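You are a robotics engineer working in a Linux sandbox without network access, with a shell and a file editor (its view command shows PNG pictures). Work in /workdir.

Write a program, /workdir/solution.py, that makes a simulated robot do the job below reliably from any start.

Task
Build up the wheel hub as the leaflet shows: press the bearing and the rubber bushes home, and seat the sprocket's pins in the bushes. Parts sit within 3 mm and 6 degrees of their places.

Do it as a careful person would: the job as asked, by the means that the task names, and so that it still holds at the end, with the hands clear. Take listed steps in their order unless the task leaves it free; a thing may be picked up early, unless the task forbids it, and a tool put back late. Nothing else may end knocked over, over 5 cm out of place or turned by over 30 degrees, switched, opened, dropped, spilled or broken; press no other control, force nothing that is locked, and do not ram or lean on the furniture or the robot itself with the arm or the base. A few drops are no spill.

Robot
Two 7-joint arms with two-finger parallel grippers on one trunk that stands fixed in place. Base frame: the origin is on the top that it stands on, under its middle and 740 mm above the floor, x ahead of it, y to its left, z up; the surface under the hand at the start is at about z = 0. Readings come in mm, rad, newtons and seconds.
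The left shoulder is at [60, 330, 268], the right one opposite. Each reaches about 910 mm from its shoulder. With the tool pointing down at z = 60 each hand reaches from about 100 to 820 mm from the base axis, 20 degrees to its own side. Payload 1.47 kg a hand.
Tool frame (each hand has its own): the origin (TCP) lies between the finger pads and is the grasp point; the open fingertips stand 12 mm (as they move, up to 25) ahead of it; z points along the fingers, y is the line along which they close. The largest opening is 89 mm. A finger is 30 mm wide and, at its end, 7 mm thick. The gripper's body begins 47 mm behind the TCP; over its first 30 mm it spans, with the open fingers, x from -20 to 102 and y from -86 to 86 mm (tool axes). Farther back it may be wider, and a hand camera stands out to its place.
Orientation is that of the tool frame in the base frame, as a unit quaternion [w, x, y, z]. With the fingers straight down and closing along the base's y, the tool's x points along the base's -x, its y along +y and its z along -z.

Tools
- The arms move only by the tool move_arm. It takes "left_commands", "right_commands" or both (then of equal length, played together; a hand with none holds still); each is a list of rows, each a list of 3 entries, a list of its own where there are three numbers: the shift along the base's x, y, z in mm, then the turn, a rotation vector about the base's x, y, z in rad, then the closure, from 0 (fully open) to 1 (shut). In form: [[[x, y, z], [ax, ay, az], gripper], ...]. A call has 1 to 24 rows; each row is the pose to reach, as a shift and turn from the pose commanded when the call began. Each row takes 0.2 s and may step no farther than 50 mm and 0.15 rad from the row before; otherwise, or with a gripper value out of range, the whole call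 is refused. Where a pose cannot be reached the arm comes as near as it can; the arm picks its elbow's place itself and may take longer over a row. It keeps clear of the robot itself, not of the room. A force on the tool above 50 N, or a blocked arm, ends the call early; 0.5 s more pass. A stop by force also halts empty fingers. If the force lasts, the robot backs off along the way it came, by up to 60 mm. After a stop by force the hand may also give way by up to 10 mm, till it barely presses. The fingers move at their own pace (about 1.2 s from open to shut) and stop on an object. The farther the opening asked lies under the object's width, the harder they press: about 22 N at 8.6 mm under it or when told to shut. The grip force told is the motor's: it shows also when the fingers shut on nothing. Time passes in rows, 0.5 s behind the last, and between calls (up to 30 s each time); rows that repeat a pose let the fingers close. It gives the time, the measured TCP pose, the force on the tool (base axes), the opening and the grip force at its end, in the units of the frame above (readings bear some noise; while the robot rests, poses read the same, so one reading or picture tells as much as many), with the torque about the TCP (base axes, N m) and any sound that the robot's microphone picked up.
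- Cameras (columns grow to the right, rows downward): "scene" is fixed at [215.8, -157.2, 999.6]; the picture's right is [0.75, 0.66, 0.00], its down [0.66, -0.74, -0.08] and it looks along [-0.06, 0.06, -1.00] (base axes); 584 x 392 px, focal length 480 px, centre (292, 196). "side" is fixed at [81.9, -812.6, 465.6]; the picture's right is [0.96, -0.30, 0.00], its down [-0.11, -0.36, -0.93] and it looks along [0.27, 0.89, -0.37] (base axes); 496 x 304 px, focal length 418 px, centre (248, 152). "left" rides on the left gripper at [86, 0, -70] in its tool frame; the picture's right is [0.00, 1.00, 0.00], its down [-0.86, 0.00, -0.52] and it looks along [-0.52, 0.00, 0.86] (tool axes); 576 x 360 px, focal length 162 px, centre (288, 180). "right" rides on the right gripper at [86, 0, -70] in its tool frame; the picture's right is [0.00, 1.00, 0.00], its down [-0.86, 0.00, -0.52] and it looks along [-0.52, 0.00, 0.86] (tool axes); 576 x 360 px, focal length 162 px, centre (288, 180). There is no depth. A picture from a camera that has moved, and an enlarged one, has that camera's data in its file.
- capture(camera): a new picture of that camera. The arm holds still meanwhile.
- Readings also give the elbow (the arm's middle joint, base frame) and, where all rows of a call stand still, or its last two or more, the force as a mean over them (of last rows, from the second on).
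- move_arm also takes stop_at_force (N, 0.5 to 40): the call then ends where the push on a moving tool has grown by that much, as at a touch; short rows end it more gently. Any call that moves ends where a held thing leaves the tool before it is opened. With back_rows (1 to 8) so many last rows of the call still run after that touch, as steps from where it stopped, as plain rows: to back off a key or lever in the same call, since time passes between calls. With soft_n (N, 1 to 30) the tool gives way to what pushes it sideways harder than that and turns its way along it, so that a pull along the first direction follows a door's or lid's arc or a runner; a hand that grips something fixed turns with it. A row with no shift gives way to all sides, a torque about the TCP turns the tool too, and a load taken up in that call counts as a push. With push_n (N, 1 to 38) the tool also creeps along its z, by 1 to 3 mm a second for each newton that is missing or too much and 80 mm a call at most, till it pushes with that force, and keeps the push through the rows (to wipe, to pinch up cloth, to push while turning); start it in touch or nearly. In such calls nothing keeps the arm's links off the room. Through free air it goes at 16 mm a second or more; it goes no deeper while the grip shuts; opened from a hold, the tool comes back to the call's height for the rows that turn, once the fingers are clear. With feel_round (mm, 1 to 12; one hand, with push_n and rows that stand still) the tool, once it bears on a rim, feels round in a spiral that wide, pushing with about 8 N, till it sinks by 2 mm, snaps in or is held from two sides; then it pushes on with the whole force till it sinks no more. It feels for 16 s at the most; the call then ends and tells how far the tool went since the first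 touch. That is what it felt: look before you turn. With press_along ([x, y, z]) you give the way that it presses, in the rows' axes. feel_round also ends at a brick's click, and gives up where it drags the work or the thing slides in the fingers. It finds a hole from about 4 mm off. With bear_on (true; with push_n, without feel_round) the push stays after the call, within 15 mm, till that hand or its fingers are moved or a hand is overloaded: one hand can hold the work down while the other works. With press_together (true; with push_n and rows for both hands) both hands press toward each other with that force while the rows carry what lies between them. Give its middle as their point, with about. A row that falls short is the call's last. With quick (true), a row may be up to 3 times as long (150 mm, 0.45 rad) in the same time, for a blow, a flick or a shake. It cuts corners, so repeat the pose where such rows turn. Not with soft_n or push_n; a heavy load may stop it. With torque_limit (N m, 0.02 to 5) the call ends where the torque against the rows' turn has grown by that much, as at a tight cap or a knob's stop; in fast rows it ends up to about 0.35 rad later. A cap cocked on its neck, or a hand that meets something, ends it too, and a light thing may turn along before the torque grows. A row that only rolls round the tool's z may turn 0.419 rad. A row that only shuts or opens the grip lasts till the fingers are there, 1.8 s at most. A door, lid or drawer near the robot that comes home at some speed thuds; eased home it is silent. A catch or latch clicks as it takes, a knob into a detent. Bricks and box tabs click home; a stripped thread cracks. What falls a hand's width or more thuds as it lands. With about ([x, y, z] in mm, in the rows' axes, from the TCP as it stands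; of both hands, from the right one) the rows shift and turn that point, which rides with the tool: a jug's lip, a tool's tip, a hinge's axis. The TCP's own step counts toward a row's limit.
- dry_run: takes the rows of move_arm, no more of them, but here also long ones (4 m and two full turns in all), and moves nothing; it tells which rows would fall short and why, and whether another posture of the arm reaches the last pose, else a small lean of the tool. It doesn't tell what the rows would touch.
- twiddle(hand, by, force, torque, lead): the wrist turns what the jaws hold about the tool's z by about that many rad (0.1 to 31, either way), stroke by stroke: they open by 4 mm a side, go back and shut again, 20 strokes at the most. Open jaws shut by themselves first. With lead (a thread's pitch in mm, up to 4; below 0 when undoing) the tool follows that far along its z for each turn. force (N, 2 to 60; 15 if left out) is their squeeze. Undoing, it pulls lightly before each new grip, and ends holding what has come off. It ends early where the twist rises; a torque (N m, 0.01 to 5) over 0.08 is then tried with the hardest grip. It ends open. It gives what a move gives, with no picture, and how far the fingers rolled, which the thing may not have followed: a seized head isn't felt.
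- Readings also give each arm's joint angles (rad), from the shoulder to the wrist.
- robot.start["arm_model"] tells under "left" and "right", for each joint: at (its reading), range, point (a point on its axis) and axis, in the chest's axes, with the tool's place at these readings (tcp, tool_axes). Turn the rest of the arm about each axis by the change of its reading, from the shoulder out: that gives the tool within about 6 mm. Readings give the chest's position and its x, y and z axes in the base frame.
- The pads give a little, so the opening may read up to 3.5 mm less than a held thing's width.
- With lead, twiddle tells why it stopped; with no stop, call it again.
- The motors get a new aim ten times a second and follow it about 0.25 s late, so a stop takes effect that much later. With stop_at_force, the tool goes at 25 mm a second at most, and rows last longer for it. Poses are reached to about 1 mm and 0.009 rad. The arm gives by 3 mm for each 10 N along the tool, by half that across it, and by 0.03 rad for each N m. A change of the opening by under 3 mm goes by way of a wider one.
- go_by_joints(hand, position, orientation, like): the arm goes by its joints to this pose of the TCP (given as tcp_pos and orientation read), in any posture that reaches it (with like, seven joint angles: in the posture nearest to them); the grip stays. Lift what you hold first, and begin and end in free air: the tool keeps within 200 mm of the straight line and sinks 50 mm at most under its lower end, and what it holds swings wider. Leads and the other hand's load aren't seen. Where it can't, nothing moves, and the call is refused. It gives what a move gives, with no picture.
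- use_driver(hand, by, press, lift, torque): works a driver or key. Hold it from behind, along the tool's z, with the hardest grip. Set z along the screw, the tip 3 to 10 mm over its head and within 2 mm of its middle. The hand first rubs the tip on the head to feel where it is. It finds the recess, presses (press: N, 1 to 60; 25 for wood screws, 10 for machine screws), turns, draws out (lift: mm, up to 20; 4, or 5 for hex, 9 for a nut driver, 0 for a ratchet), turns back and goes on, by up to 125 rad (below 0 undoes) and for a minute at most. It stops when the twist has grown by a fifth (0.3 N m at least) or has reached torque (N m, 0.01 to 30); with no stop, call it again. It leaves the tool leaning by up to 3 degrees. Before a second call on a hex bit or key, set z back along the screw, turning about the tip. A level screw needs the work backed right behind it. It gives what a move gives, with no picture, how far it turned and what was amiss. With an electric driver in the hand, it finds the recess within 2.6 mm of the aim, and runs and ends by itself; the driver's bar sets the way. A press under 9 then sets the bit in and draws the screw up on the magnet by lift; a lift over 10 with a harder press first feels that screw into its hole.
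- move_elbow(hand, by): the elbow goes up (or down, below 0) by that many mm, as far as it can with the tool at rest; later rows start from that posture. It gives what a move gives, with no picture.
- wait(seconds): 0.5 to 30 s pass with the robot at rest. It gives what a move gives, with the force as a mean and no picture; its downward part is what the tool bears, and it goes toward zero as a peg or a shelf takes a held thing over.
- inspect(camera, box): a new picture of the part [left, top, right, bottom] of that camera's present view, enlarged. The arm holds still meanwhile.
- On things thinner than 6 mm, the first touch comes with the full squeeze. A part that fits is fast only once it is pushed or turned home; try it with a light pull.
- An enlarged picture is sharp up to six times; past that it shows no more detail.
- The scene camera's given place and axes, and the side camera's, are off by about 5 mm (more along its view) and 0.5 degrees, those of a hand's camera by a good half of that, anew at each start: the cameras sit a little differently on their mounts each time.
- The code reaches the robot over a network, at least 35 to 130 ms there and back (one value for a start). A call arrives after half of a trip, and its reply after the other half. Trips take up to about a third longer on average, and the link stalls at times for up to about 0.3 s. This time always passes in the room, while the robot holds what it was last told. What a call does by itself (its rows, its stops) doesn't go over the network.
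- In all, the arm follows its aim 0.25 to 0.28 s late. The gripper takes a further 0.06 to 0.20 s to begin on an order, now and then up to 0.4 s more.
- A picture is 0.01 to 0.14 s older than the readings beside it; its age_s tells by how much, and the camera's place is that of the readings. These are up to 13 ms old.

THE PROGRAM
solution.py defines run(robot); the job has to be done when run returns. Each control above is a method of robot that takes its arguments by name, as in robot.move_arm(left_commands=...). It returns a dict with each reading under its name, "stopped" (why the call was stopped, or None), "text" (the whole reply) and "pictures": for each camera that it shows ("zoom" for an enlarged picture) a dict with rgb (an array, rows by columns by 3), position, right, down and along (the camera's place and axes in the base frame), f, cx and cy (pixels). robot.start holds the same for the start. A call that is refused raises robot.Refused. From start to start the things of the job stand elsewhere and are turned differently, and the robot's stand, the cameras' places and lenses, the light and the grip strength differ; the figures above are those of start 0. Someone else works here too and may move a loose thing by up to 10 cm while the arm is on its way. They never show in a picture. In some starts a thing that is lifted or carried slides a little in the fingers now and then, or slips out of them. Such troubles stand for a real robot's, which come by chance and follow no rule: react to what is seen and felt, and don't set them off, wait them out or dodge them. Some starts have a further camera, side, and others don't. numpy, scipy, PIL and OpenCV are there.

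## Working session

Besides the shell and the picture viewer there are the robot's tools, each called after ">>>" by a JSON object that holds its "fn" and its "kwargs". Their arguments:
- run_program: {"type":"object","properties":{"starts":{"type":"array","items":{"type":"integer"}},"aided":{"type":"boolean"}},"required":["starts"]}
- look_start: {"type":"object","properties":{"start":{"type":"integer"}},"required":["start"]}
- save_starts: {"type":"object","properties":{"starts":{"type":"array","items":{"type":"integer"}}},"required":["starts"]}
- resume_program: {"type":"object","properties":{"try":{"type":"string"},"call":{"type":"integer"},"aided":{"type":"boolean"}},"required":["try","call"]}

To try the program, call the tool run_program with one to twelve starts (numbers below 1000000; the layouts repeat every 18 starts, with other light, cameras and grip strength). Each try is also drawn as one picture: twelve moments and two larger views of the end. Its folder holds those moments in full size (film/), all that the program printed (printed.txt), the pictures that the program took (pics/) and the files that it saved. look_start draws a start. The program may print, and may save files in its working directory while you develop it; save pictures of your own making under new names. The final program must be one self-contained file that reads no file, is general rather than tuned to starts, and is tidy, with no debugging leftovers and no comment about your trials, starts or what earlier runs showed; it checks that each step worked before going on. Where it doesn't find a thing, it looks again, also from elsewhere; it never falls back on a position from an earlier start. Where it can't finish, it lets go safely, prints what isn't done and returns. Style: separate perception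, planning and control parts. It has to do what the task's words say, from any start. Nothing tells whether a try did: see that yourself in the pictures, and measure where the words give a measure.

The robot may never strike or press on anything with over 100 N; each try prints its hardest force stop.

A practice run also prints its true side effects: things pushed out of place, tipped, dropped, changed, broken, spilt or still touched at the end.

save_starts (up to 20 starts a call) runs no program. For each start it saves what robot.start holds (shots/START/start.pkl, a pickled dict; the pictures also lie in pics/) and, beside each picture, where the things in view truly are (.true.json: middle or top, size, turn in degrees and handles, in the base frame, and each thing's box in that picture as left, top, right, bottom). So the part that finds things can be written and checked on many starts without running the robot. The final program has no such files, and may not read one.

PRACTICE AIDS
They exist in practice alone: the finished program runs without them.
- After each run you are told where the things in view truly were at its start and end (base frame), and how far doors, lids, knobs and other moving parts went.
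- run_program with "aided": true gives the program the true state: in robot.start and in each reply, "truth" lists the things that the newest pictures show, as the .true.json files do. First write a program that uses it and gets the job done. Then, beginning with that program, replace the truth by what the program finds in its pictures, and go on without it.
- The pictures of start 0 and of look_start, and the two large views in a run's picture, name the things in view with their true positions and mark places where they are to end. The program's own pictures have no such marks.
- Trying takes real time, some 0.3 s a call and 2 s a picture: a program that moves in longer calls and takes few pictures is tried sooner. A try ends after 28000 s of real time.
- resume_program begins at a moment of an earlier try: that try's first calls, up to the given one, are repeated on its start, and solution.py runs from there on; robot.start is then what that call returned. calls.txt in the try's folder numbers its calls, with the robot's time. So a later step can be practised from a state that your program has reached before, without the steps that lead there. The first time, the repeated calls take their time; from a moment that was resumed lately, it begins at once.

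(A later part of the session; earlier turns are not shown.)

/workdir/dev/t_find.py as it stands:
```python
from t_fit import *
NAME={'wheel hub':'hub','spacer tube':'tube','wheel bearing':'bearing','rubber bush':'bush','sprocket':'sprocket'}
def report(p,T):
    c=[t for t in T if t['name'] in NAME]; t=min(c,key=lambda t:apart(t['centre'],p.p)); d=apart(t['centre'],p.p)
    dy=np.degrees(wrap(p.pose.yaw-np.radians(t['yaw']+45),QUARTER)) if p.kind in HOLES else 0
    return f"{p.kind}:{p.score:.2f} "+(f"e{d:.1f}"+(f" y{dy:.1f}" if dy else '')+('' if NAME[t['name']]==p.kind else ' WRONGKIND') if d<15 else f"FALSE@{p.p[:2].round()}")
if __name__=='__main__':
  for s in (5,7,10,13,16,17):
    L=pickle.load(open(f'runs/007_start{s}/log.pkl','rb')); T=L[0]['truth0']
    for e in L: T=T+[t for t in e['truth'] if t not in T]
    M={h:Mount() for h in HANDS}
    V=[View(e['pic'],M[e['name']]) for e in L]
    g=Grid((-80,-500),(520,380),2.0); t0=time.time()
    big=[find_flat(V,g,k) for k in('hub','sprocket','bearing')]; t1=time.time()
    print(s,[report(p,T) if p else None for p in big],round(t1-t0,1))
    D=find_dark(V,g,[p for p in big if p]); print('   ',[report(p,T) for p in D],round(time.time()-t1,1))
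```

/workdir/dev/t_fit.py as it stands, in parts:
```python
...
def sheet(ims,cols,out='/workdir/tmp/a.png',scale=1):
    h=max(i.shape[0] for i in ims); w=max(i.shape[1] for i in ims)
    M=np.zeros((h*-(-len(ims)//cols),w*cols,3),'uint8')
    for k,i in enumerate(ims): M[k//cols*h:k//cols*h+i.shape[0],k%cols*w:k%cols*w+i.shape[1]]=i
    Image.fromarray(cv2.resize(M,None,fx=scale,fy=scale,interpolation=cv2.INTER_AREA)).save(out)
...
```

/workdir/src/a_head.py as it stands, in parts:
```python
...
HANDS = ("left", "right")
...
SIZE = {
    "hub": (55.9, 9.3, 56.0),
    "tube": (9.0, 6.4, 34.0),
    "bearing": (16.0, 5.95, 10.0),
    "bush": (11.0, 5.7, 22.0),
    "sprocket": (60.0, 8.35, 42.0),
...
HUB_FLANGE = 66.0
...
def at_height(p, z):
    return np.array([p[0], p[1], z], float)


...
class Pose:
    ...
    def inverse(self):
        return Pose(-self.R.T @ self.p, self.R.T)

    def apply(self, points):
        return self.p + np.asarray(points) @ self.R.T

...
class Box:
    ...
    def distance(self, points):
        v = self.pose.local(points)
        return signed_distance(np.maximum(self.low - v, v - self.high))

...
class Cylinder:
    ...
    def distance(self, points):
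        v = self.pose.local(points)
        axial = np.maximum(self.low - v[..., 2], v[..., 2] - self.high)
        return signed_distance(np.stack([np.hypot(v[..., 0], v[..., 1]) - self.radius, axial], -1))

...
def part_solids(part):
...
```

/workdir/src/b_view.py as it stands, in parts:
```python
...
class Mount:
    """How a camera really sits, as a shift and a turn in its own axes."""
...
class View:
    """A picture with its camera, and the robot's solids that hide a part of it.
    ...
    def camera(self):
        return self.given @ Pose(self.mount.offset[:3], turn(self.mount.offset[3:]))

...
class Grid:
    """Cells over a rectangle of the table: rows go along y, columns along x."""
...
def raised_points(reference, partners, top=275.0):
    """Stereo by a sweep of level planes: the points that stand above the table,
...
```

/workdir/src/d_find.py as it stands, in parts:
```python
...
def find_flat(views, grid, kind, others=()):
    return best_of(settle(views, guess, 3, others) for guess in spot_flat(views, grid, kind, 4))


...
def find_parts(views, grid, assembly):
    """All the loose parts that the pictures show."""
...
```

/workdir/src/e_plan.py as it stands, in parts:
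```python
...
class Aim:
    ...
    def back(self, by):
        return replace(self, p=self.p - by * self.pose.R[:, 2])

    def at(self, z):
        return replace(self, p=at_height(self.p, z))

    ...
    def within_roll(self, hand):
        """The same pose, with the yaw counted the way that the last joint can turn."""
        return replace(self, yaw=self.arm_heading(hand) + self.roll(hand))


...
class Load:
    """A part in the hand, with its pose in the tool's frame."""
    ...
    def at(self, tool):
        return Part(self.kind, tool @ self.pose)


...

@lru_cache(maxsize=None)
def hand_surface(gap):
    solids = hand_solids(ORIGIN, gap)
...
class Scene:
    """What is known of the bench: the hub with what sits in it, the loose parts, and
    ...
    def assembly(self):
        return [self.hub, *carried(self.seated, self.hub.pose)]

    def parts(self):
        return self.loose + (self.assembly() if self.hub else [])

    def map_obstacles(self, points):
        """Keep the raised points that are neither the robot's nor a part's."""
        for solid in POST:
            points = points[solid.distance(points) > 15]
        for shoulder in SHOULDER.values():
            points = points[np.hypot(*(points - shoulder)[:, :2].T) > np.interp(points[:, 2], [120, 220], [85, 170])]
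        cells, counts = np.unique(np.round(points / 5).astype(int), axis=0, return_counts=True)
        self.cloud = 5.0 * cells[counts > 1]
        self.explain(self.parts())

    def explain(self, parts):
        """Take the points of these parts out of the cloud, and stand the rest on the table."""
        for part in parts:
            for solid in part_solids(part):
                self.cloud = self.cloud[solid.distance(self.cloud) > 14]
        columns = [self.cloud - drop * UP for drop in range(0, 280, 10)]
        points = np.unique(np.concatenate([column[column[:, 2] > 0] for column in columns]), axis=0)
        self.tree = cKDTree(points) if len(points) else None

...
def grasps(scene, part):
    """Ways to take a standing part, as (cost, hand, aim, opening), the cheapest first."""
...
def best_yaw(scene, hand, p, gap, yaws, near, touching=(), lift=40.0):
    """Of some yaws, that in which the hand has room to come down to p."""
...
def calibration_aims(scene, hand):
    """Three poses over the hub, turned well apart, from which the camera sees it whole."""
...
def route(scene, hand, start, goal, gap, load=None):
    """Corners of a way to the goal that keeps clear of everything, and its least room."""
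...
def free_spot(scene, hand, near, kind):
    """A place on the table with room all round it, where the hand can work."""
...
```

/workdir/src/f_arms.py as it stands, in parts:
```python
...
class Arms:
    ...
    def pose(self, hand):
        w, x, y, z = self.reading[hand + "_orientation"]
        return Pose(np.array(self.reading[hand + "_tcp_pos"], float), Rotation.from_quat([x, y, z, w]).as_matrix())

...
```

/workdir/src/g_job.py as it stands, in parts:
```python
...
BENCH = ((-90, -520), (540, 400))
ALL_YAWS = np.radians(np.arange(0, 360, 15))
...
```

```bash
    twists = [Pose(part.p, turn(angle * UP) @ part.pose.R) for angle in np.radians(np.arange(-15, 16, 3))]
    return best_of(fit(views, [Part(part.kind, pose)], (3, 1, 3, 0.02, 0.06, 0.2), tool.R) for pose in twists)
'''
open('/workdir/src/d_find.py','w').write(s)
s=open('/workdir/src/e_plan.py').read()
s=s.replace('''def free_spot(''','''def line_up(tool, load, home):
    """The pose of the tool, turned as little as can be, in which its load is at home."""
    axes = load.at(tool).pose.R
    axis = axes[:, 2] * np.sign(axes[2, 2])
    normal = np.cross(axis, UP)
    correction = turn(unit(normal) * np.arcsin(np.linalg.norm(normal)))
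    if load.kind == "sprocket":
        correction = turn(wrap(home.pose.yaw - heading((correction @ axes)[:, 0]), QUARTER) * UP) @ correction
    return Pose(home.p - correction @ tool.R @ load.pose.p, correction @ tool.R)


def free_spot(''')
open('/workdir/src/e_plan.py','w').write(s)
E
cat > build.py <<'E'
import sys,glob
s=''.join(open(f).read() for f in sorted(glob.glob('/workdir/src/*.py')))
for x in sys.argv[1:]: s+='\n\n'+open(f'/workdir/dev/{x}.py').read()
compile(s,'solution.py','exec'); open('/workdir/solution.py','w').write(s); print(len(s.splitlines()),'lines')
E
cat > dev/shim.py <<'E'
# ---- development trace
import time as _time, pickle as _pickle, traceback as _tb
np.set_printoptions(precision=1, suppress=True, linewidth=200)
_T = {'log': [], 'truth': [], 'depth': 0, 'views': [], 'n': 0}
_NAME = {'wheel hub': 'hub', 'spacer tube': 'tube', 'wheel bearing': 'bearing', 'rubber bush': 'bush', 'sprocket': 'sprocket'}
def _log(*a):
    _T['log'].append('  ' * _T['depth'] + ' '.join(str(x) for x in a))
def _s(x):
    if isinstance(x, Part):
        t = [t for t in _T['truth'] if _NAME.get(t['name']) == x.kind]
        e = ''
        if t:
            t = min(t, key=lambda t: np.linalg.norm(t['centre'] - x.p))
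            e = f" true{t['centre']} tilt{t['tilt']}" + (f" yaw{(t['yaw'] + 45) % 90:.0f}" if x.kind in HOLES else '')
        return f"<{x.kind} {x.p} lean{np.degrees(x.pose.lean):.1f} yaw{np.degrees(x.pose.yaw) % 90:.1f} s{x.score:.2f}{e}>"
    if isinstance(x, Aim): return f"Aim({x.p} {np.degrees(x.yaw):.0f} {np.degrees(x.tilt):.0f})"
    if isinstance(x, Pose): return f"Pose({x.p})"
    if isinstance(x, (list, tuple)): return '[' + ', '.join(_s(v) for v in x) + ']'
    if isinstance(x, View): return 'View'
    if isinstance(x, float): return f'{x:.1f}'
    return str(x)[:60]
class _Robot:
    def __init__(s, r): s._r = r; s.start = r.start; s.Refused = r.Refused
    def __getattr__(s, name):
        f = getattr(s._r, name)
        def call(**kw):
            _T['n'] += 1
            r = f(**kw)
            if r.get('truth') and r.get('pictures'): _T['truth'] = r['truth']
            if name == 'move_arm':
                o = {k: v for k, v in kw.items() if 'commands' not in k}
                hs = [h for h in HANDS if h + '_commands' in kw]
                _log(f"#{_T['n']} t{r['t']}", len(kw[hs[0] + '_commands']), o or '', *[f"{h[0]} {np.array(r[h + '_tcp_pos'])} F{np.array(r[h + '_contact_force'])} gap{r[h + '_finger_gap']} j3,7 {np.array(r[h + '_joint angles'])[[2, 6]]}" for h in hs],
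                     str(r['stopped'] or '')[:150], {k: v for k, v in r.items() if not k.startswith(('left_', 'right_', 'chest')) and k not in ('t', 'text', 'stopped', 'truth', 'pictures')} or '')
            elif name == 'dry_run': _log(f"#{_T['n']} dry", r['text'][:200].replace('\n', ' '))
            else: _log(f"#{_T['n']}", name, kw)
            return r
        return call
def _trace(owner, name, after=None):
    f = owner[name] if isinstance(owner, dict) else getattr(owner, name)
    def g(*a, **k):
        _log(name, *[_s(x) for x in a[0 if isinstance(owner, dict) else 1:] if not isinstance(x, (Scene, Grid))])
        _T['depth'] += 1; t0 = _time.process_time()
        try:
            r = f(*a, **k)
            if r is not None or after: _log('->', _s(r), after(*a) if after else '', f'cpu{_time.process_time() - t0:.1f}')
            return r
        except Exception as e:
            _log('!!', repr(e)); raise
        finally: _T['depth'] -= 1
    if isinstance(owner, dict): owner[name] = g
    else: setattr(owner, name, g)
_after = {'see_hub': lambda j, *a: _s(j.scene.hub), 'survey': lambda j: _s(j.scene.parts()),
          'calibrate': lambda j, h: f'{j.arms.mount[h].offset[:3]} {np.degrees(j.arms.mount[h].offset[3:])} ' + _s(j.scene.hub),
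          'see_load': lambda j, h, *a: f'inhand {j.arms.load[h].pose.p}' if j.arms.load[h] else ''}
for _n, _f in list(vars(Job).items()):
    if callable(_f) and not _n.startswith('_') and _n not in ('choose', 'next_slot', 'rise', 'fly', 'work'): _trace(Job, _n, _after.get(_n))
for _n in ('confirm', 'fit_in_hand', 'route'): _trace(globals(), _n)
_picture = Arms.picture
def _pic(self, hand, box):
    v = _picture(self, hand, box)
    ok, jpg = cv2.imencode('.png', v.rgb.astype('uint8')[..., ::-1])
    l = self.load[hand]
    _T['views'].append(dict(n=_T['n'], hand=hand, png=jpg, given=(v.given.p, v.given.R), f=v.f, centre=v.centre, tool=(v.tool.p, v.tool.R), gap=self.gap(hand),
                            truth=_T['truth'], load=l and (l.kind, l.pose.p, l.pose.R)))
    _T['arms'] = self
    return v
Arms.picture = _pic
_run = run
def run(robot):
    _T['truth'] = robot.start.get('truth', [])
    try:
        _run(_Robot(robot))
    except Exception:
        print(_tb.format_exc()[-900:])
    finally:
        open('trace.txt', 'w').write('\n'.join(_T['log']))
        _pickle.dump(dict(views=_T['views'], mounts={h: m.offset for h, m in _T['arms'].mount.items()}), open('views.pkl', 'wb'))
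E
python3 build.py shim; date
```

```text
1559 lines
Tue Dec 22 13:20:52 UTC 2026
```

```bash
cd /workdir; cat > dev/t_plan.py <<'E'
from t_find import *
def A(a): return f"({a.p.round()} {np.degrees(a.yaw):.0f} {np.degrees(a.tilt):.0f})"
ims=[]
for s in (7,10,13):
    L=pickle.load(open(f'runs/007_start{s}/log.pkl','rb'))
    M={h:Mount() for h in HANDS}
    V=[View(e['pic'],M[e['name']]) for e in L]
    g=Grid(*BENCH,2.0); t0=time.time()
    sc=Scene(); sc.hub=find_flat(V,g,'hub'); sc.loose=find_parts(V,g,sc.assembly()); t1=time.time()
    P=np.concatenate([V[i].camera.apply(raised_points(V[i],[V[i+2],V[i+4]])) for i in(0,1,6,7)]); t2=time.time()
    sc.map_obstacles(P); print(s,len(P),len(sc.cloud),sc.tree.n,t1-t0,t2-t1,time.time()-t2)
    im=np.zeros((500,700,3),'uint8')
    for p in sc.cloud[np.argsort(sc.cloud[:,2])]: cv2.circle(im,(int(350-p[1]/2),int(400-p[0]/2)),1,tuple(int(c) for c in cv2.applyColorMap(np.uint8([[p[2]*.9]]),cv2.COLORMAP_JET)[0,0][::-1]),-1)
    for p in sc.parts(): cv2.circle(im,(int(350-p.p[1]/2),int(400-p.p[0]/2)),int(SIZE[p.kind][0]/2),(255,255,255),1)
    ims.append(im)
    for h in HANDS: print('  cal',h,[A(a) for a in calibration_aims(sc,h)])
    for p in sc.loose:
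        t0=time.time(); o=grasps(sc,p); c,h,a,gap=o[0]; t1=time.time()
        goal=best_yaw(sc,h,at_height(sc.hub.p,82),30,ALL_YAWS,a.within_roll(h).yaw,sc.assembly()).at(125)
        load=Load(p.kind,a.pose.inverse()@p.pose); sc.loose=[q for q in sc.loose if q is not p]
        r,room=route(sc,h,a.within_roll(h).back(50),goal,20,load); sc.loose=sc.loose+[p]
        print('  ',p.kind,p.p[:2].round(),round(p.score,2),round(c,1),h,A(a),gap,'room',round(sc.room(a.pose,gap,touching=[p])),'->',A(goal),len(r),round(r[2].p[2]),round(room),f'{t1-t0:.1f} {time.time()-t1:.1f}')
    print('  spot',free_spot(sc,'left',np.array([80,20,0]),'tube'))
sheet(ims,2)
E
python3 dev/t_plan.py
```

```text
7 57780 2747 10724 9.202332735061646 3.4387593269348145 0.07094836235046387
  cal left ['([283.  26. 140.] -157 0)', '([283.  26. 140.] -54 0)', '([283.  26. 140.] 49 0)']
  cal right ['([283.  26. 140.] -45 0)', '([283.  26. 140.] 58 0)', '([283.  26. 140.] 161 0)']
   sprocket [ 241. -279.] 0.77 24.9 right ([ 241. -279.   51.] 0 0) 50.0 room -5 -> ([283.  26. 125.] 60 0) 4 155 2 0.1 0.2
   bearing [283. 186.] 0.82 0.1 left ([283. 186.  29.] 285 0) 54.0 room 23 -> ([283.  26. 125.] -120 0) 4 125 6 0.1 0.1
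   bush [ 81. 145.] 0.85 0.6 right ([ 81. 145.  36.] 75 0) 44.0 room 20 -> ([283.  26. 125.] 60 0) 4 125 7 0.1 0.1
   bush [166.  39.] 0.65 0.1 left ([166.  39.  36.] 315 0) 44.0 room 20 -> ([283.  26. 125.] -120 0) 4 155 7 0.1 0.2
   bush [ 284. -122.] 0.64 0.0 right ([ 284. -122.   36.] 60 0) 44.0 room 26 -> ([283.  26. 125.] 60 0) 4 155 7 0.1 0.1
   bush [ 184. -128.] 0.6 0.0 right ([ 184. -128.   36.] 60 0) 44.0 room 30 -> ([283.  26. 125.] 60 0) 4 155 7 0.1 0.2
   tube [79. 17.] 0.54 7.0 left ([85. 19. 48.] 15 28) 40.0 room 5 -> ([283.  26. 125.] 60 0) 4 125 2 1.1 0.1
   tube [ 379. -380.] 0.42 36.4 right ([ 379. -380.   47.] 0 0) 40.0 room -11 -> ([283.  26. 125.] 60 0) 4 125 -10 1.2 0.1
   bush [ 385. -525.] 0.41 31.7 right ([ 382. -536.   35.] 75 -42) 44.0 room -6 -> ([283.  26. 125.] 60 0) 5 125 2 0.9 0.2
   tube [ -6. 301.] 0.4 30.8 right ([-12. 298.  48.] 210 28) 40.0 room -5 -> ([283.  26. 125.] 60 0) 5 340 8 0.6 0.3
  spot [175. 135.   0.]
10 75898 5600 25922 9.25984787940979 3.513571262359619 0.10123991966247559
  cal left ['([ 234. -188.  140.] -175 0)', '([ 234. -188.  140.] -71 0)', '([ 234. -188.  140.] 32 0)']
  cal right ['([ 234. -188.  140.] -64 0)', '([ 234. -188.  140.] 39 0)', '([ 234. -188.  140.] 142 0)']
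   sprocket [ 255. -346.] 0.7 17.3 right ([ 255. -346.   51.] 75 0) 62.0 room -2 -> ([ 234. -188.  125.] 105 0) 4 125 2 0.1 0.1
   bearing [  1. -90.] 0.61 2.4 left ([  1. -90.  29.] 270 0) 54.0 room 4 -> ([ 234. -188.  125.] -75 0) 4 125 6 0.2 0.1
   bush [193.  99.] 0.64 2.1 left ([193.  99.  36.] 255 0) 44.0 room 4 -> ([ 234. -188.  125.] -75 0) 4 125 21 0.2 0.1
   bush [  87. -110.] 0.57 0.2 right ([  87. -110.   36.] 60 0) 44.0 room 19 -> ([ 234. -188.  125.] 105 0) 4 155 30 0.1 0.2
   tube [324.  23.] 0.54 0.2 left ([324.  23.  47.] 285 0) 40.0 room 19 -> ([ 234. -188.  125.] -75 0) 4 125 19 0.1 0.1
   bush [  46. -159.] 0.48 0.7 left ([  46. -159.   36.] 240 0) 44.0 room 27 -> ([ 234. -188.  125.] -75 0) 6 155 17 0.1 0.3
  spot [145.   0.   0.]
13 48695 2893 10171 9.06798505783081 3.385802984237671 0.058442115783691406
  cal left ['([ 242. -161.  140.] -173 0)', '([ 242. -161.  140.] -70 0)', '([ 242. -161.  140.] 34 0)']
  cal right ['([ 242. -161.  140.] -60 0)', '([ 242. -161.  140.] 43 0)', '([ 242. -161.  140.] 146 0)']
   sprocket [ 261. -386.] 0.66 0.5 right ([ 261. -386.   51.] 345 0) 62.0 room 21 -> ([ 242. -161.  125.] -15 0) 4 125 3 0.1 0.1
   bearing [353.  75.] 0.78 0.0 left ([353.  75.  29.] 315 0) 54.0 room 23 -> ([ 242. -161.  125.] -45 0) 4 125 28 0.1 0.1
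   bush [ 367. -136.] 0.79 0.0 right ([ 367. -136.   36.] 30 0) 44.0 room 30 -> ([ 242. -161.  125.] -0 0) 4 125 30 0.1 0.1
   bush [262.  53.] 0.67 0.0 left ([262.  53.  36.] 300 0) 44.0 room 30 -> ([ 242. -161.  125.] -60 0) 4 155 30 0.1 0.2
   bush [132.  40.] 0.66 1.4 right ([132.  40.  36.] 165 0) 44.0 room 11 -> ([ 242. -161.  125.] 150 0) 4 125 14 0.1 0.1
   tube [201.  -5.] 0.55 0.0 right ([201.  -5.  47.] 60 0) 40.0 room 30 -> ([ 242. -161.  125.] 60 0) 4 155 19 0.1 0.2
   bush [ 20. -84.] 0.49 2.3 left ([ 20. -84.  36.] 285 0) 44.0 room 5 -> ([ 242. -161.  125.] -60 0) 4 155 9 0.2 0.2
  spot [325. -30.   0.]
```

View /workdir/tmp/a.png

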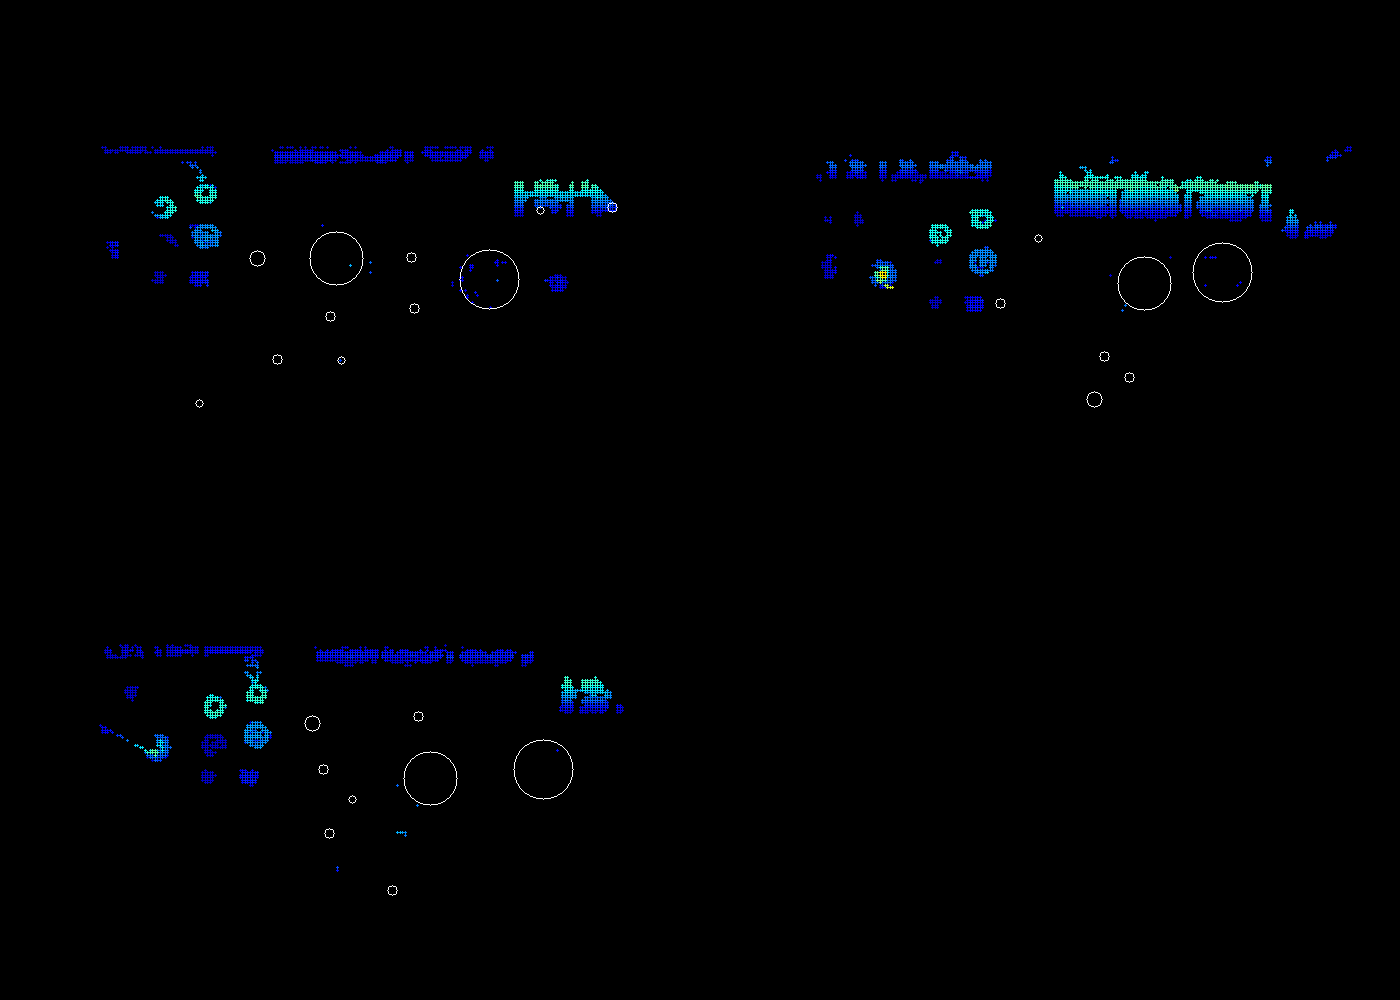

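```bash
cd /workdir; python3 - <<'E'
s=open('/workdir/src/e_plan.py').read()
s=s.replace('''        self.cloud = 5.0 * cells[counts > 1]
        self.explain(self.parts())''','''        self.cloud = 5.0 * cells[counts > 1]
        self.explain(self.parts())''')
s=s.replace('''        for part in parts:
            for solid in part_solids(part):
                self.cloud = self.cloud[solid.distance(self.cloud) > 14]
''','''        for part in parts:
            level = np.c_[self.cloud[:, :2], np.zeros(len(self.cloud))] - at_height(part.p, 0)
            self.cloud = self.cloud[np.linalg.norm(level, axis=1) > footprint(part) + 12]
        if len(self.cloud):
            self.cloud = self.cloud[cKDTree(self.cloud).query_ball_point(self.cloud, 13, return_length=True) >= 8]
''')
s=s.replace('''@lru_cache(maxsize=None)
def hand_surface''','''def footprint(part):
    radius, _, height = SIZE[part.kind]
    return HUB_FLANGE if part.kind == "hub" else np.hypot(radius, height / 2) if part.lying else radius


@lru_cache(maxsize=None)
def hand_surface''')
open('/workdir/src/e_plan.py','w').write(s)
E
python3 dev/t_plan.py | grep -E "sprocket|^[0-9]"; python3 build.py shim
```

```text
7 57780 2510 9893 10.197099924087524 3.5801737308502197 0.07435441017150879
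   sprocket [ 241. -279.] 0.77 1.3 right ([ 241. -279.   51.] 15 0) 62.0 room 30 -> ([283.  26. 125.] 15 0) 4 125 15 0.1 0.1
10 75898 5446 25240 9.70248794555664 3.7762248516082764 0.11021018028259277
   sprocket [ 255. -346.] 0.7 1.0 right ([ 255. -346.   51.] 0 0) 62.0 room 29 -> ([ 234. -188.  125.] 0 0) 4 125 15 0.2 0.2
13 48695 2777 9692 9.55280613899231 3.9851481914520264 0.06359195709228516
   sprocket [ 261. -386.] 0.66 0.5 right ([ 261. -386.   51.] 345 0) 62.0 room 30 -> ([ 242. -161.  125.] -15 0) 4 125 15 0.1 0.1
1566 lines
```

>>> {"fn": "run_program", "kwargs": {"starts": [0,7], "aided": true}}

```text
start 0: the program ran to its end; ended at 350 s after 278 calls; force stops 0; side effects: none; picture: runs/008_start0/film.png
truly, at the start (base frame, mm): wheel hub middle [279.0, -41.0, 28.0], turned 176.0 degrees; spacer tube middle [108.0, -96.0, 17.0], turned -124.0 degrees; sprocket middle [313.0, -244.0, 21.0], turned 10.0 degrees; wheel bearing middle [271.0, 196.0, 5.0], turned 150.0 degrees; rubber bush middle [245.0, 66.0, 11.0], turned 102.0 degrees; rubber bush middle [162.0, 37.0, 11.0], turned 110.0 degrees; rubber bush middle [155.0, -25.0, 11.0], turned 102.0 degrees; rubber bush middle [101.0, 85.0, 11.0], turned -36.0 degrees; wheel hub leaflet middle [519.0, 25.0, 133.0], turned -84.0 degrees; rusty spring middle [415.0, 285.0, 59.0], turned -90.0 degrees; blue shroud middle [330.0, 285.0, 39.0], turned -90.0 degrees; new spring middle [385.0, 370.0, 59.0], turned -90.0 degrees; carburettor leaflet middle [464.0, -540.0, 133.0], turned -90.0 degrees; top eye middle [245.0, 300.0, 21.0], turned -90.0 degrees; brass float middle [235.0, -415.0, 18.0], turned -90.0 degrees; spring guide middle [310.0, 370.0, 9.0], turned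 -90.0 degrees
truly, at the end (base frame, mm): wheel hub middle [279.0, -41.0, 28.0], turned 176.0 degrees; spacer tube middle [108.0, -96.0, 17.0], turned -124.0 degrees; sprocket middle [313.0, -244.0, 21.0], turned 10.0 degrees; wheel bearing middle [271.0, 196.0, 5.0], turned 150.0 degrees; rubber bush middle [245.0, 66.0, 11.0], turned 102.0 degrees; rubber bush middle [162.0, 37.0, 11.0], turned 110.0 degrees; rubber bush middle [155.0, -25.0, 11.0], turned 102.0 degrees; rubber bush middle [101.0, 85.0, 11.0], turned -36.0 degrees; new spring middle [385.0, 370.0, 59.0], turned -90.0 degrees; wheel hub leaflet middle [519.0, 25.0, 133.0], turned -84.0 degrees; spring guide middle [310.0, 370.0, 9.0], turned -90.0 degrees; new bump stop middle [245.0, 380.0, 10.0], turned -90.0 degrees; scrap tray middle [325.0, 645.0, 15.0], turned -90.0 degrees; blue shroud middle [330.0, 285.0, 39.0], turned -90.0 degrees; rusty spring middle [415.0, 285.0, 59.0], turned -90.0 degrees; damper leaflet middle [584.0, 485.0, 133.0], turned -90.0 degrees
tube: the right camera couldn't be calibrated
tube: the right camera couldn't be calibrated
tube: the right camera couldn't be calibrated
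tube: the right camera couldn't be calibrated
tube: the right camera couldn't be calibrated
tube: the right camera couldn't be calibrated
tube: the right camera couldn't be calibrated
Not done: tube, bearing, bush, bush, bush, bush, sprocket

start 7: the program ran to its end; ended at 218 s after 157 calls; force stops 0; side effects: none; picture: runs/008_start7/film.png
truly, at the start (base frame, mm): wheel hub middle [285.0, 25.0, 28.0], turned -19.0 degrees; spacer tube middle [79.0, 19.0, 17.0], turned 21.0 degrees; sprocket middle [242.0, -276.0, 21.0], turned 9.0 degrees; wheel bearing middle [284.0, 184.0, 5.0], turned 126.0 degrees; rubber bush middle [285.0, -120.0, 11.0], turned 142.0 degrees; rubber bush middle [184.0, -126.0, 11.0], turned -106.0 degrees; rubber bush middle [168.0, 37.0, 11.0], turned -78.0 degrees; rubber bush middle [82.0, 143.0, 11.0], turned 50.0 degrees; carburettor leaflet middle [464.0, -540.0, 133.0], turned -90.0 degrees; rusty spring middle [415.0, 285.0, 59.0], turned -90.0 degrees; wheel hub leaflet middle [573.0, -63.0, 133.0], turned -88.0 degrees; blue shroud middle [330.0, 285.0, 39.0], turned -90.0 degrees; brass float middle [235.0, -415.0, 18.0], turned -90.0 degrees; new spring middle [385.0, 370.0, 59.0], turned -90.0 degrees; carburettor body middle [209.0, -540.0, 38.0], turned -90.0 degrees; top eye middle [245.0, 300.0, 21.0], turned -90.0 degrees
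truly, at the end (base frame, mm): wheel hub middle [285.0, 25.0, 28.0], turned -19.0 degrees; spacer tube middle [79.0, 19.0, 17.0], turned 21.0 degrees; sprocket middle [242.0, -276.0, 21.0], turned 9.0 degrees; wheel bearing middle [284.0, 184.0, 5.0], turned 126.0 degrees; rubber bush middle [285.0, -120.0, 11.0], turned 142.0 degrees; rubber bush middle [184.0, -126.0, 11.0], turned -106.0 degrees; rubber bush middle [168.0, 37.0, 11.0], turned -78.0 degrees; rubber bush middle [82.0, 143.0, 11.0], turned 50.0 degrees; blue shroud middle [330.0, 285.0, 39.0], turned -90.0 degrees; rusty spring middle [415.0, 285.0, 59.0], turned -90.0 degrees; top eye middle [245.0, 300.0, 21.0], turned -90.0 degrees; new spring middle [385.0, 370.0, 59.0], turned -90.0 degrees; spring guide middle [310.0, 370.0, 9.0], turned -90.0 degrees; brass float middle [235.0, -415.0, 18.0], turned -90.0 degrees; new bump stop middle [245.0, 380.0, 10.0], turned -90.0 degrees
tube: the tube isn't where it was
tube: the hub wasn't found
tube: the hub wasn't found
tube: the tube isn't where it was
tube: the hub wasn't found
tube: the hub wasn't found
tube: the hub wasn't found
Not done: tube, bearing, bush, bush, bush, bush, sprocket
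```

```bash
cd /workdir; head -60 runs/008_start0/trace.txt | cut -c1-260; echo; head -100 runs/008_start7/trace.txt | cut -c1-700 | grep -v "route\|-> \[\[Aim"
```

```text
mount_part tube
  survey
    #1 t0.8 1  l [378.1 102.5 340.4] F[ 0.  -0.1 -0.5] gap88.9 j3,7 [-0.2 -2.5]  {"left joints allow a turn about the tool's z of": [0.698, -5.76]}
    #2 t2.9 8  l [468.4 143.7 339.2] F[0.2 0.3 0.3] gap88.9 j3,7 [-0.3 -2.2] r [ 469.5 -212.4  340.9] F[-0.3 -0.4 -0.6] gap88.7 j3,7 [-0.9 -2.1]  {"left joints allow a turn about the tool's z of": [0.873, -5.236], "right joints allow a turn about the tool's z 
    #3 capture {'camera': 'left'}
    #4 inspect {'camera': 'left', 'box': [136, 0, 440, 190]}
    #5 capture {'camera': 'right'}
    #6 inspect {'camera': 'right', 'box': [136, 0, 440, 190]}
    #7 t4.8 5  l [419.5 141.5 340.2] F[ 0.6 -0.5  0. ] gap88.9 j3,7 [-0.2 -2.1] r [ 419.2 -214.   338.7] F[ 0.6  0.4 -1.3] gap88.7 j3,7 [-0.8 -2. ]  {"left joints allow a turn about the tool's z of": [1.047, -5.236], "right joints allow a turn about the tool's
    #8 inspect {'camera': 'left', 'box': [136, 0, 440, 190]}
    #9 inspect {'camera': 'right', 'box': [136, 0, 440, 190]}
    #10 t6.5 5  l [420.5 194.3 340. ] F[ 0.5 -0.8  0.2] gap88.9 j3,7 [-0.3 -2.2] r [ 418.8 -262.3  339.3] F[-0.3  0.7 -0.2] gap88.7 j3,7 [-0.8 -2. ]  {"left joints allow a turn about the tool's z of": [1.92, -5.411], "right joints allow a turn about the tool's
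    #11 inspect {'camera': 'left', 'box': [136, 0, 440, 190]}
    #12 inspect {'camera': 'right', 'box': [136, 0, 440, 190]}
    #13 t9.2 10  l [176.  144.8 343.2] F[-0.1  0.3  0.9] gap88.9 j3,7 [ 0.1 -1.7] r [ 175.9 -173.4  339.8] F[-0.3  0.3 -0.1] gap88.7 j3,7 [-0.1 -1.5]  {"left joints allow a turn about the tool's z of": [2.967, -4.538], "right joints allow a turn about the tool
    #14 inspect {'camera': 'left', 'box': [136, 0, 440, 190]}
    #15 inspect {'camera': 'right', 'box': [136, 0, 440, 190]}
    #16 t10.9 5  l [224.5 141.3 338.2] F[-0.4  0.4 -0.4] gap88.9 j3,7 [ 0.  -1.8] r [ 224.8 -173.   340.9] F[-0.2  1.   0.4] gap88.7 j3,7 [-0.2 -1.6]  {"left joints allow a turn about the tool's z of": [2.793, -5.061], "right joints allow a turn about the tool
    #17 inspect {'camera': 'left', 'box': [136, 0, 440, 190]}
    #18 inspect {'camera': 'right', 'box': [136, 0, 440, 190]}
    #19 t12.6 5  l [224.6 192.4 339.2] F[-0.1 -0.2  1.4] gap88.9 j3,7 [-0.  -1.9] r [ 224.7 -220.8  340.6] F[-0.3  0.2  0.3] gap88.7 j3,7 [-0.3 -1.7]  {"left joints allow a turn about the tool's z of": [2.967, -4.887], "right joints allow a turn about the tool
    #20 inspect {'camera': 'left', 'box': [136, 0, 440, 190]}
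    #21 inspect {'camera': 'right', 'box': [136, 0, 440, 190]}
    locate_hub [View, View, View, View, View, View, View, View, View, View, View, View]
      -> True  cpu2.3
    calibrate left
      take_over left
        #22 t23.5 19  r [ 299.2 -502.7  360. ] F[-1.1  0.1  0.4] gap88.7 j3,7 [-0.6 -0.7]  {"right joints allow a turn about the tool's z of": [5.76, -3.316]}
      travel left Aim([275.7 -44.2 140. ] -163 0) 89.0
        route left Aim([224.7 192.4 339.1] -150 0) Aim([275.7 -44.2 140. ] -163 0) 89.0 None
          -> [[Aim([224.7 192.4 339.1] -150 0), Aim([224.7 192.4 339.1] -150 0), Aim([275.7 -44.2 339.1] -163 0), Aim([275.7 -44.2 140. ] -163 0)], 30.0]  cpu0.0
        #23 t27.1 15  l [272.5 -45.  139.9] F[ 0.2 -0.1 -0.2] gap88.9 j3,7 [ 0.2 -1.8]  {"left joints allow a turn about the tool's z of": [1.222, -4.712]}
      see_hub left
        #24 inspect {'camera': 'left', 'box': [204, 115, 372, 219]}
        -> View <hub [276.1 -43.4  28. ] lean0.0 yaw41.1 s0.94 true[279.0, -41.0, 28.0] tilt0 yaw41> cpu0.1
      travel left Aim([275.7 -44.2 140. ] -60 0) 89.0
        route left Aim([272.5 -45.  139.9] -163 -0) Aim([275.7 -44.2 140. ] -60 0) 89.0 None
          -> [[Aim([272.5 -45.  139.9] -163 -0), Aim([272.5 -45.  140. ] -163 -0), Aim([275.7 -44.2 140. ] -60 0), Aim([275.7 -44.2 140. ] -60 0)], 30.0]  cpu0.0
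        #25 t31.2 17  l [278.  -44.1 140.1] F[ 0.3  0.4 -1.2] gap88.9 j3,7 [ 0.2 -0. ]  {"left joints allow a turn about the tool's z of": [2.967, -2.967]}
      see_hub left
        #26 inspect {'camera': 'left', 'box': [200, 110, 374, 219]}
        -> View <hub [282.4 -42.9  28. ] lean0.0 yaw41.1 s0.96 true[279.0, -41.0, 28.0] tilt0 yaw41> cpu0.1
      travel left Aim([275.7 -44.2 140. ] 43 0) 89.0
        route left Aim([278.  -44.1 140.1] -60 0) Aim([275.7 -44.2 140. ] 43 0) 89.0 None
          -> [[Aim([278.  -44.1 140.1] -60 0), Aim([278.  -44.1 140.1] -60 0), Aim([275.7 -44.2 140.1] 43 0), Aim([275.7 -44.2 140. ] 43 0)], 30.0]  cpu0.0
        #27 t35.3 17  l [274.5 -44.1 140. ] F[-0.1 -0.3 -0.3] gap88.9 j3,7 [0.2 1.8]  {"left joints allow a turn about the tool's z of": [4.712, -1.222]}
      see_hub left
        #28 inspect {'camera': 'left', 'box': [202, 102, 380, 214]}
        -> View <hub [280.5 -37.   28. ] lean0.0 yaw41.1 s0.95 true[279.0, -41.0, 28.0] tilt0 yaw41> cpu0.1
      -> None [1.6 3.  1.4] [-0.  0.  0.] <hub [279.1 -40.7  28. ] lean0.0 yaw41.1 s0.95 true[279.0, -41.0, 28.0] tilt0 yaw41> cpu0.4
    calibrate right
      take_over right
        #29 t37.0 5  l [273.2 -44.1 339. ] F[-0.6 -0.8 -0.2] gap88.9 j3,7 [0.1 1.8]  {"left joints allow a turn about the tool's z of": [4.887, -1.222]}
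        #30 t41.0 17  l [300.  501.5 360.5] F[ 0.2  0.4 -0.1] gap88.9 j3,7 [-0.7 -0.3]  {"left joints allow a turn about the tool's z of": [3.316, -5.76]}
      travel right Aim([279.1 -40.7 140. ] 156 0) 89.0
        route right Aim([ 299.2 -502.7  360. ] 35 -0) Aim([279.1 -40.7 140. ] 156 0) 89.0 None
          -> [[Aim([ 299.2 -502.7  360. ] 35 -0), Aim([ 299.2 -502.7  360. ] 35 -0), Aim([279.1 -40.7 360. ] 156 0), Aim([279.1 -40.7 140. ] 156 0)], 30.0]  cpu0.0
        #31 t46.0 22  r [277.5 -39.6 177.3] F[ 0.6  0.  -0.4] gap88.7 j3,7 [-0.3 -1.7]  {"right joints allow a turn about the tool's z of": [5.585, -2.094]}
        #32 t47.4 4  r [276.4 -41.3 139.9] F[0.3 0.  0. ] gap88.7 j3,7 [-0.3 -1.7]  {"right joints allow a turn about the tool's z of": [4.887, -1.396]}
      see_hub right

mount_part tube
  survey
    #1 t1.0 2  r [ 474.1 -423.8  340.5] F[ 0.5 -0.6  0.6] gap89.0 j3,7 [0.8 2.8]  {"right joints allow a turn about the tool's z of": [1.047, -5.934]}
    #2 t6.1 22  l [470.1 144.2 340.9] F[-0.6 -0.5 -0.1] gap88.8 j3,7 [-0.3 -2.2] r [ 471.4 -321.6  339.3] F[-0.1 -0.3 -0.2] gap89.0 j3,7 [0.5 0.2]  {"left joints allow a turn about the tool's z of": [0.873, -5.236], "right joints allow a turn about the tool's z of": [3.665, -3.316]}
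    #3 t11.1 22  l [470.1 144.2 340.9] F[ 0.1  0.  -0.3] gap88.8 j3,7 [-0.3 -2.2] r [ 468.7 -218.4  339.8] F[-0.2  0.4  0.2] gap89.0 j3,7 [ 0.4 -2.3]  {"left joints allow a turn about the tool's z of": [0.873, -5.236], "right joints allow a turn about the tool's z of": [6.283, -0.698]}
    #4 t12.5 4  l [470.1 144.2 340.9] F[ 0.1  0.  -0.3] gap88.8 j3,7 [-0.3 -2.2] r [ 467.9 -212.9  339.7] F[1.1 0.7 0.8] gap89.0 j3,7 [ 0.4 -2.4]  {"left joints allow a turn about the tool's z of": [0.873, -5.236], "right joints allow a turn about the tool's z of": [6.283, -0.698]}
    #5 capture {'camera': 'left'}
    #6 inspect {'camera': 'left', 'box': [136, 0, 440, 190]}
    #7 capture {'camera': 'right'}
    #8 inspect {'camera': 'right', 'box': [136, 0, 440, 190]}
    #9 t14.8 5  l [419.  142.1 339.2] F[ 1.  -0.1 -0.4] gap88.8 j3,7 [-0.2 -2.1] r [ 419.7 -213.8  341.2] F[-0.8  0.4  0.4] gap89.0 j3,7 [ 0.4 -2.4]  {"left joints allow a turn about the tool's z of": [1.047, -5.236], "right joints allow a turn about the tool's z of": [6.283, -0.698]}
    #10 inspect {'camera': 'left', 'box': [136, 0, 440, 190]}
    #11 inspect {'camera': 'right', 'box': [136, 0, 440, 190]}
    #12 t16.7 5  l [419.7 192.9 340.6] F[ 0.3 -0.5 -0.6] gap88.8 j3,7 [-0.3 -2.2] r [ 419.6 -262.3  339. ] F[-0.5  0.3  0.2] gap89.0 j3,7 [ 0.3 -2.5]  {"left joints allow a turn about the tool's z of": [0.873, -5.411], "right joints allow a turn about the tool's z of": [6.283, -0.524]}
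    #13 inspect {'camera': 'left', 'box': [136, 0, 440, 190]}
    #14 inspect {'camera': 'right', 'box': [136, 0, 440, 190]}
    #15 t19.6 10  l [174.8 142.9 342. ] F[ 0.2  0.1 -0.8] gap88.8 j3,7 [ 0.1 -1.7] r [ 177.  -173.3  339.4] F[ 0.  -0.6 -0.5] gap89.0 j3,7 [ 0.4 -2.3]  {"left joints allow a turn about the tool's z of": [2.967, -4.538], "right joints allow a turn about the tool's z of": [2.269, -2.967]}
    #16 inspect {'camera': 'left', 'box': [136, 0, 440, 190]}
    #17 inspect {'camera': 'right', 'box': [136, 0, 440, 190]}
    #18 t21.5 5  l [224.4 143.4 338.6] F[-0.1  0.7  0.1] gap88.8 j3,7 [ 0.  -1.8] r [ 223.9 -172.8  341. ] F[0.  0.2 0.4] gap89.0 j3,7 [ 0.4 -2.3]  {"left joints allow a turn about the tool's z of": [2.793, -4.887], "right joints allow a turn about the tool's z of": [2.443, -2.793]}
    #19 inspect {'camera': 'left', 'box': [136, 0, 440, 190]}
    #20 inspect {'camera': 'right', 'box': [136, 0, 440, 190]}
    #21 t23.5 5  l [224.5 192.2 338.6] F[ 0.6 -0.6 -0.1] gap88.8 j3,7 [-0.  -1.9] r [ 222.4 -223.   338.9] F[-0.4 -0.6 -0.1] gap89.0 j3,7 [ 0.3 -2.4]  {"left joints allow a turn about the tool's z of": [2.967, -4.887], "right joints allow a turn about the tool's z of": [2.443, -2.967]}
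    #22 inspect {'camera': 'left', 'box': [136, 0, 440, 190]}
    #23 inspect {'camera': 'right', 'box': [136, 0, 440, 190]}
    locate_hub [View, View, View, View, View, View, View, View, View, View, View, View]
      -> True  cpu2.4
    calibrate left
      take_over left
        #24 t34.8 19  r [ 299.9 -498.1  361.2] F[ 0.1 -1.4  0.8] gap89.0 j3,7 [ 0.2 -1.3]  {"right joints allow a turn about the tool's z of": [5.76, -3.316]}
      travel left Aim([282.9  26.  140. ] -157 0) 89.0
        #25 t38.1 13  l [284.3  26.7 141. ] F[-0.5 -0.7 -0.4] gap88.8 j3,7 [ 0.1 -1.8]  {"left joints allow a turn about the tool's z of": [1.222, -5.585]}
      see_hub left
        #26 inspect {'camera': 'left', 'box': [200, 108, 374, 217]}
        -> View <hub [282.8  26.7  28. ] lean0.0 yaw25.7 s0.95 true[285.0, 25.0, 28.0] tilt0 yaw26> cpu0.1
      travel left Aim([282.9  26.  140. ] -54 0) 89.0
        #27 t42.5 18  l [281.3  24.7 139.7] F[-0.3  0.4 -0.6] gap88.8 j3,7 [ 0.3 -0.1]  {"left joints allow a turn about the tool's z of": [2.967, -3.142]}
      see_hub left
        #28 inspect {'camera': 'left', 'box': [196, 110, 370, 219]}
        -> View <hub [282.7  23.7  28. ] lean0.0 yaw25.7 s0.97 true[285.0, 25.0, 28.0] tilt0 yaw26> cpu0.1
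      travel left Aim([282.9  26.  140. ] 49 0) 89.0
        #29 t46.8 17  l [282.9  26.7 139.3] F[-0.1  0.5 -0.4] gap88.8 j3,7 [0.5 1.7]  {"left joints allow a turn about the tool's z of": [4.887, -1.396]}
      see_hub left
        #30 inspect {'camera': 'left', 'box': [204, 114, 374, 220]}
        -> View <hub [285.4  24.   28. ] lean0.0 yaw25.7 s0.96 true[285.0, 25.0, 28.0] tilt0 yaw26> cpu0.1
      -> None [-6.5  0.4  0. ] [-0.   1.6 -2.5] <hub [283.9  25.2  28. ] lean0.0 yaw28.6 s0.96 true[285.0, 25.0, 28.0] tilt0 yaw26> cpu0.4
    calibrate right
      take_over right
        #31 t49.1 6  l [283.2  25.9 340.2] F[0.  0.1 0.4] gap88.8 j3,7 [0.4 1.7]  {"left joints allow a turn about the tool's z of": [4.887, -2.094]}
        #32 t52.8 15  l [300.9 500.7 359.9] F[-0.1  0.8 -0.5] gap88.8 j3,7 [-0.7 -0.5]  {"left joints allow a turn about the tool's z of": [3.316, -5.76]}
      travel right Aim([283.9  25.2 140. ] 161 0) 89.0
        #33 t58.0 22  r [283.4  22.7 177.5] F[-0.4 -0.4 -0.1] gap89.0 j3,7 [ 1.2 -2.1]  {"right joints allow a turn about the tool's z of": [3.491, -1.047]}
        #34 t59.4 4  r [283.6  23.9 139.6] F[ 0.6 -0.4 -0.2] gap89.0 j3,7 [ 1.3 -2. ]  {"right joints allow a turn about the tool's z of": [3.665, -1.047]}
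      see_hub right
        #35 inspect {'camera': 'right', 'box': [202, 110, 376, 218]}
        -> View <hub [283.1  23.1  28. ] lean0.0 yaw25.5 s0.79 true[285.0, 25.0, 28.0] tilt0 yaw26> cpu0.1
      travel right Aim([283.9  25.2 140. ] 58 0) 89.0
        #36 t63.9 18  r [284.9  24.9 139.5] F[ 0.7 -0.3  1.3] gap89.0 j3,7 [ 1.5 -0.5]  {"right joints allow a turn about the tool's z of": [1.92, -2.967]}
      see_hub right
        #37 inspect {'camera': 'right', 'box': [201, 111, 375, 220]}
        -> View <hub [284.1  26.3  28. ] lean0.0 yaw25.4 s0.80 true[285.0, 25.0, 28.0] tilt0 yaw26> cpu0.1
      travel right Aim([283.9  25.2 140. ] -45 0) 89.0
        #38 t68.3 18  r [283.7  24.9 139.6] F[-0.2  0.4 -0.1] gap89.0 j3,7 [1.4 1.1]  {"right joints allow a turn about the tool's z of": [0.0, -4.712]}
      see_hub right
        #39 inspect {'camera': 'right', 'box': [202, 112, 372, 218]}
        -> View <hub [287.1  24.2  28. ] lean0.0 yaw25.4 s0.87 true[285.0, 25.0, 28.0] tilt0 yaw26> cpu0.1
      -> None [-13.5   3.    3.3] [ 0.4  5.4 -8.8] <hub [284.8  24.2  28. ] lean0.0 yaw35.8 s0.96 true[285.0, 25.0, 28.0] tilt0 yaw26> cpu0.4
    -> None [<tube [ 83.9 136.8  17. ] lean0.0 yaw0.0 s0.63 true[79.0, 19.0, 17.0] tilt0>, <hub [284.8  24.2  28. ] lean0.0 yaw35.8 s0.96 true[285.0, 25.0, 28.0] tilt0 yaw26>] cpu16.5
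  pick <tube [ 83.9 136.8  17. ] lean0.0 yaw0.0 s0.63 true[79.0, 19.0, 17.0] tilt0>
    plan_grasp <tube [ 83.9 136.8  17. ] lean0.0 yaw0.0 s0.63 true[79.0, 19.0, 17.0] tilt0>
      take_over right
      #40 dry every row is in reach
      -> [right, Aim([ 83.9 136.8  46.7] 75 0), 40.0]  cpu0.1
    travel right Aim([ 83.9 136.8  96.7] 75 0) 40.0
      #41 t81.5 22  r [ 84.  136.6  96.6] F[-0.2  0.5 -0.1] gap40.6 j3,7 [ 1.8 -0.3]  {"right joints allow a turn about the tool's z of": [0.0, -3.142]}
    #42 inspect {'camera': 'right', 'box': [239, 143, 335, 203]}
    confirm [View] <tube [ 83.9 136.8  17. ] lean0.0 yaw0.0 s0.63 true[79.0, 19.0, 17.0] tilt0>
      -> <bush [ 81.4 141.9  11. ] lean0.0 yaw0.0 s0.87 true[82.0, 143.0, 11.0] tilt0>  cpu0.1
    !! Setback("the tube isn't where it was")
  !! Setback("the tube isn't where it was")
mount_part tube
  survey
    #43 t83.8 7  r [ 84.6 136.  340.5] F[-0.3 -0.1  0.6] gap40.6 j3,7 [ 1.3 -0.2]  {"right joints allow a turn about the tool's z of": [2.094, -3.142]}
    #44 t88.2 19  l [436.9 203.9 369.2] F[0.3 0.  0.5] gap88.8 j3,7 [-1.  -1.8] r [ 438.6 -271.8  370.1] F[ 0.4 -0.3  0.2] gap88.9 j3,7 [-0.  -2.5]  {"left joints allow a turn about the tool's z of": [1.92, -5.236], "right joints allow a turn about the tool's z of": [6.283, -0.698]}
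    #45 inspect {'camera': 'left', 'box': [136, 0, 440, 190]}
    #46 inspect {'camera': 'right', 'box': [136, 0, 440, 190]}
```

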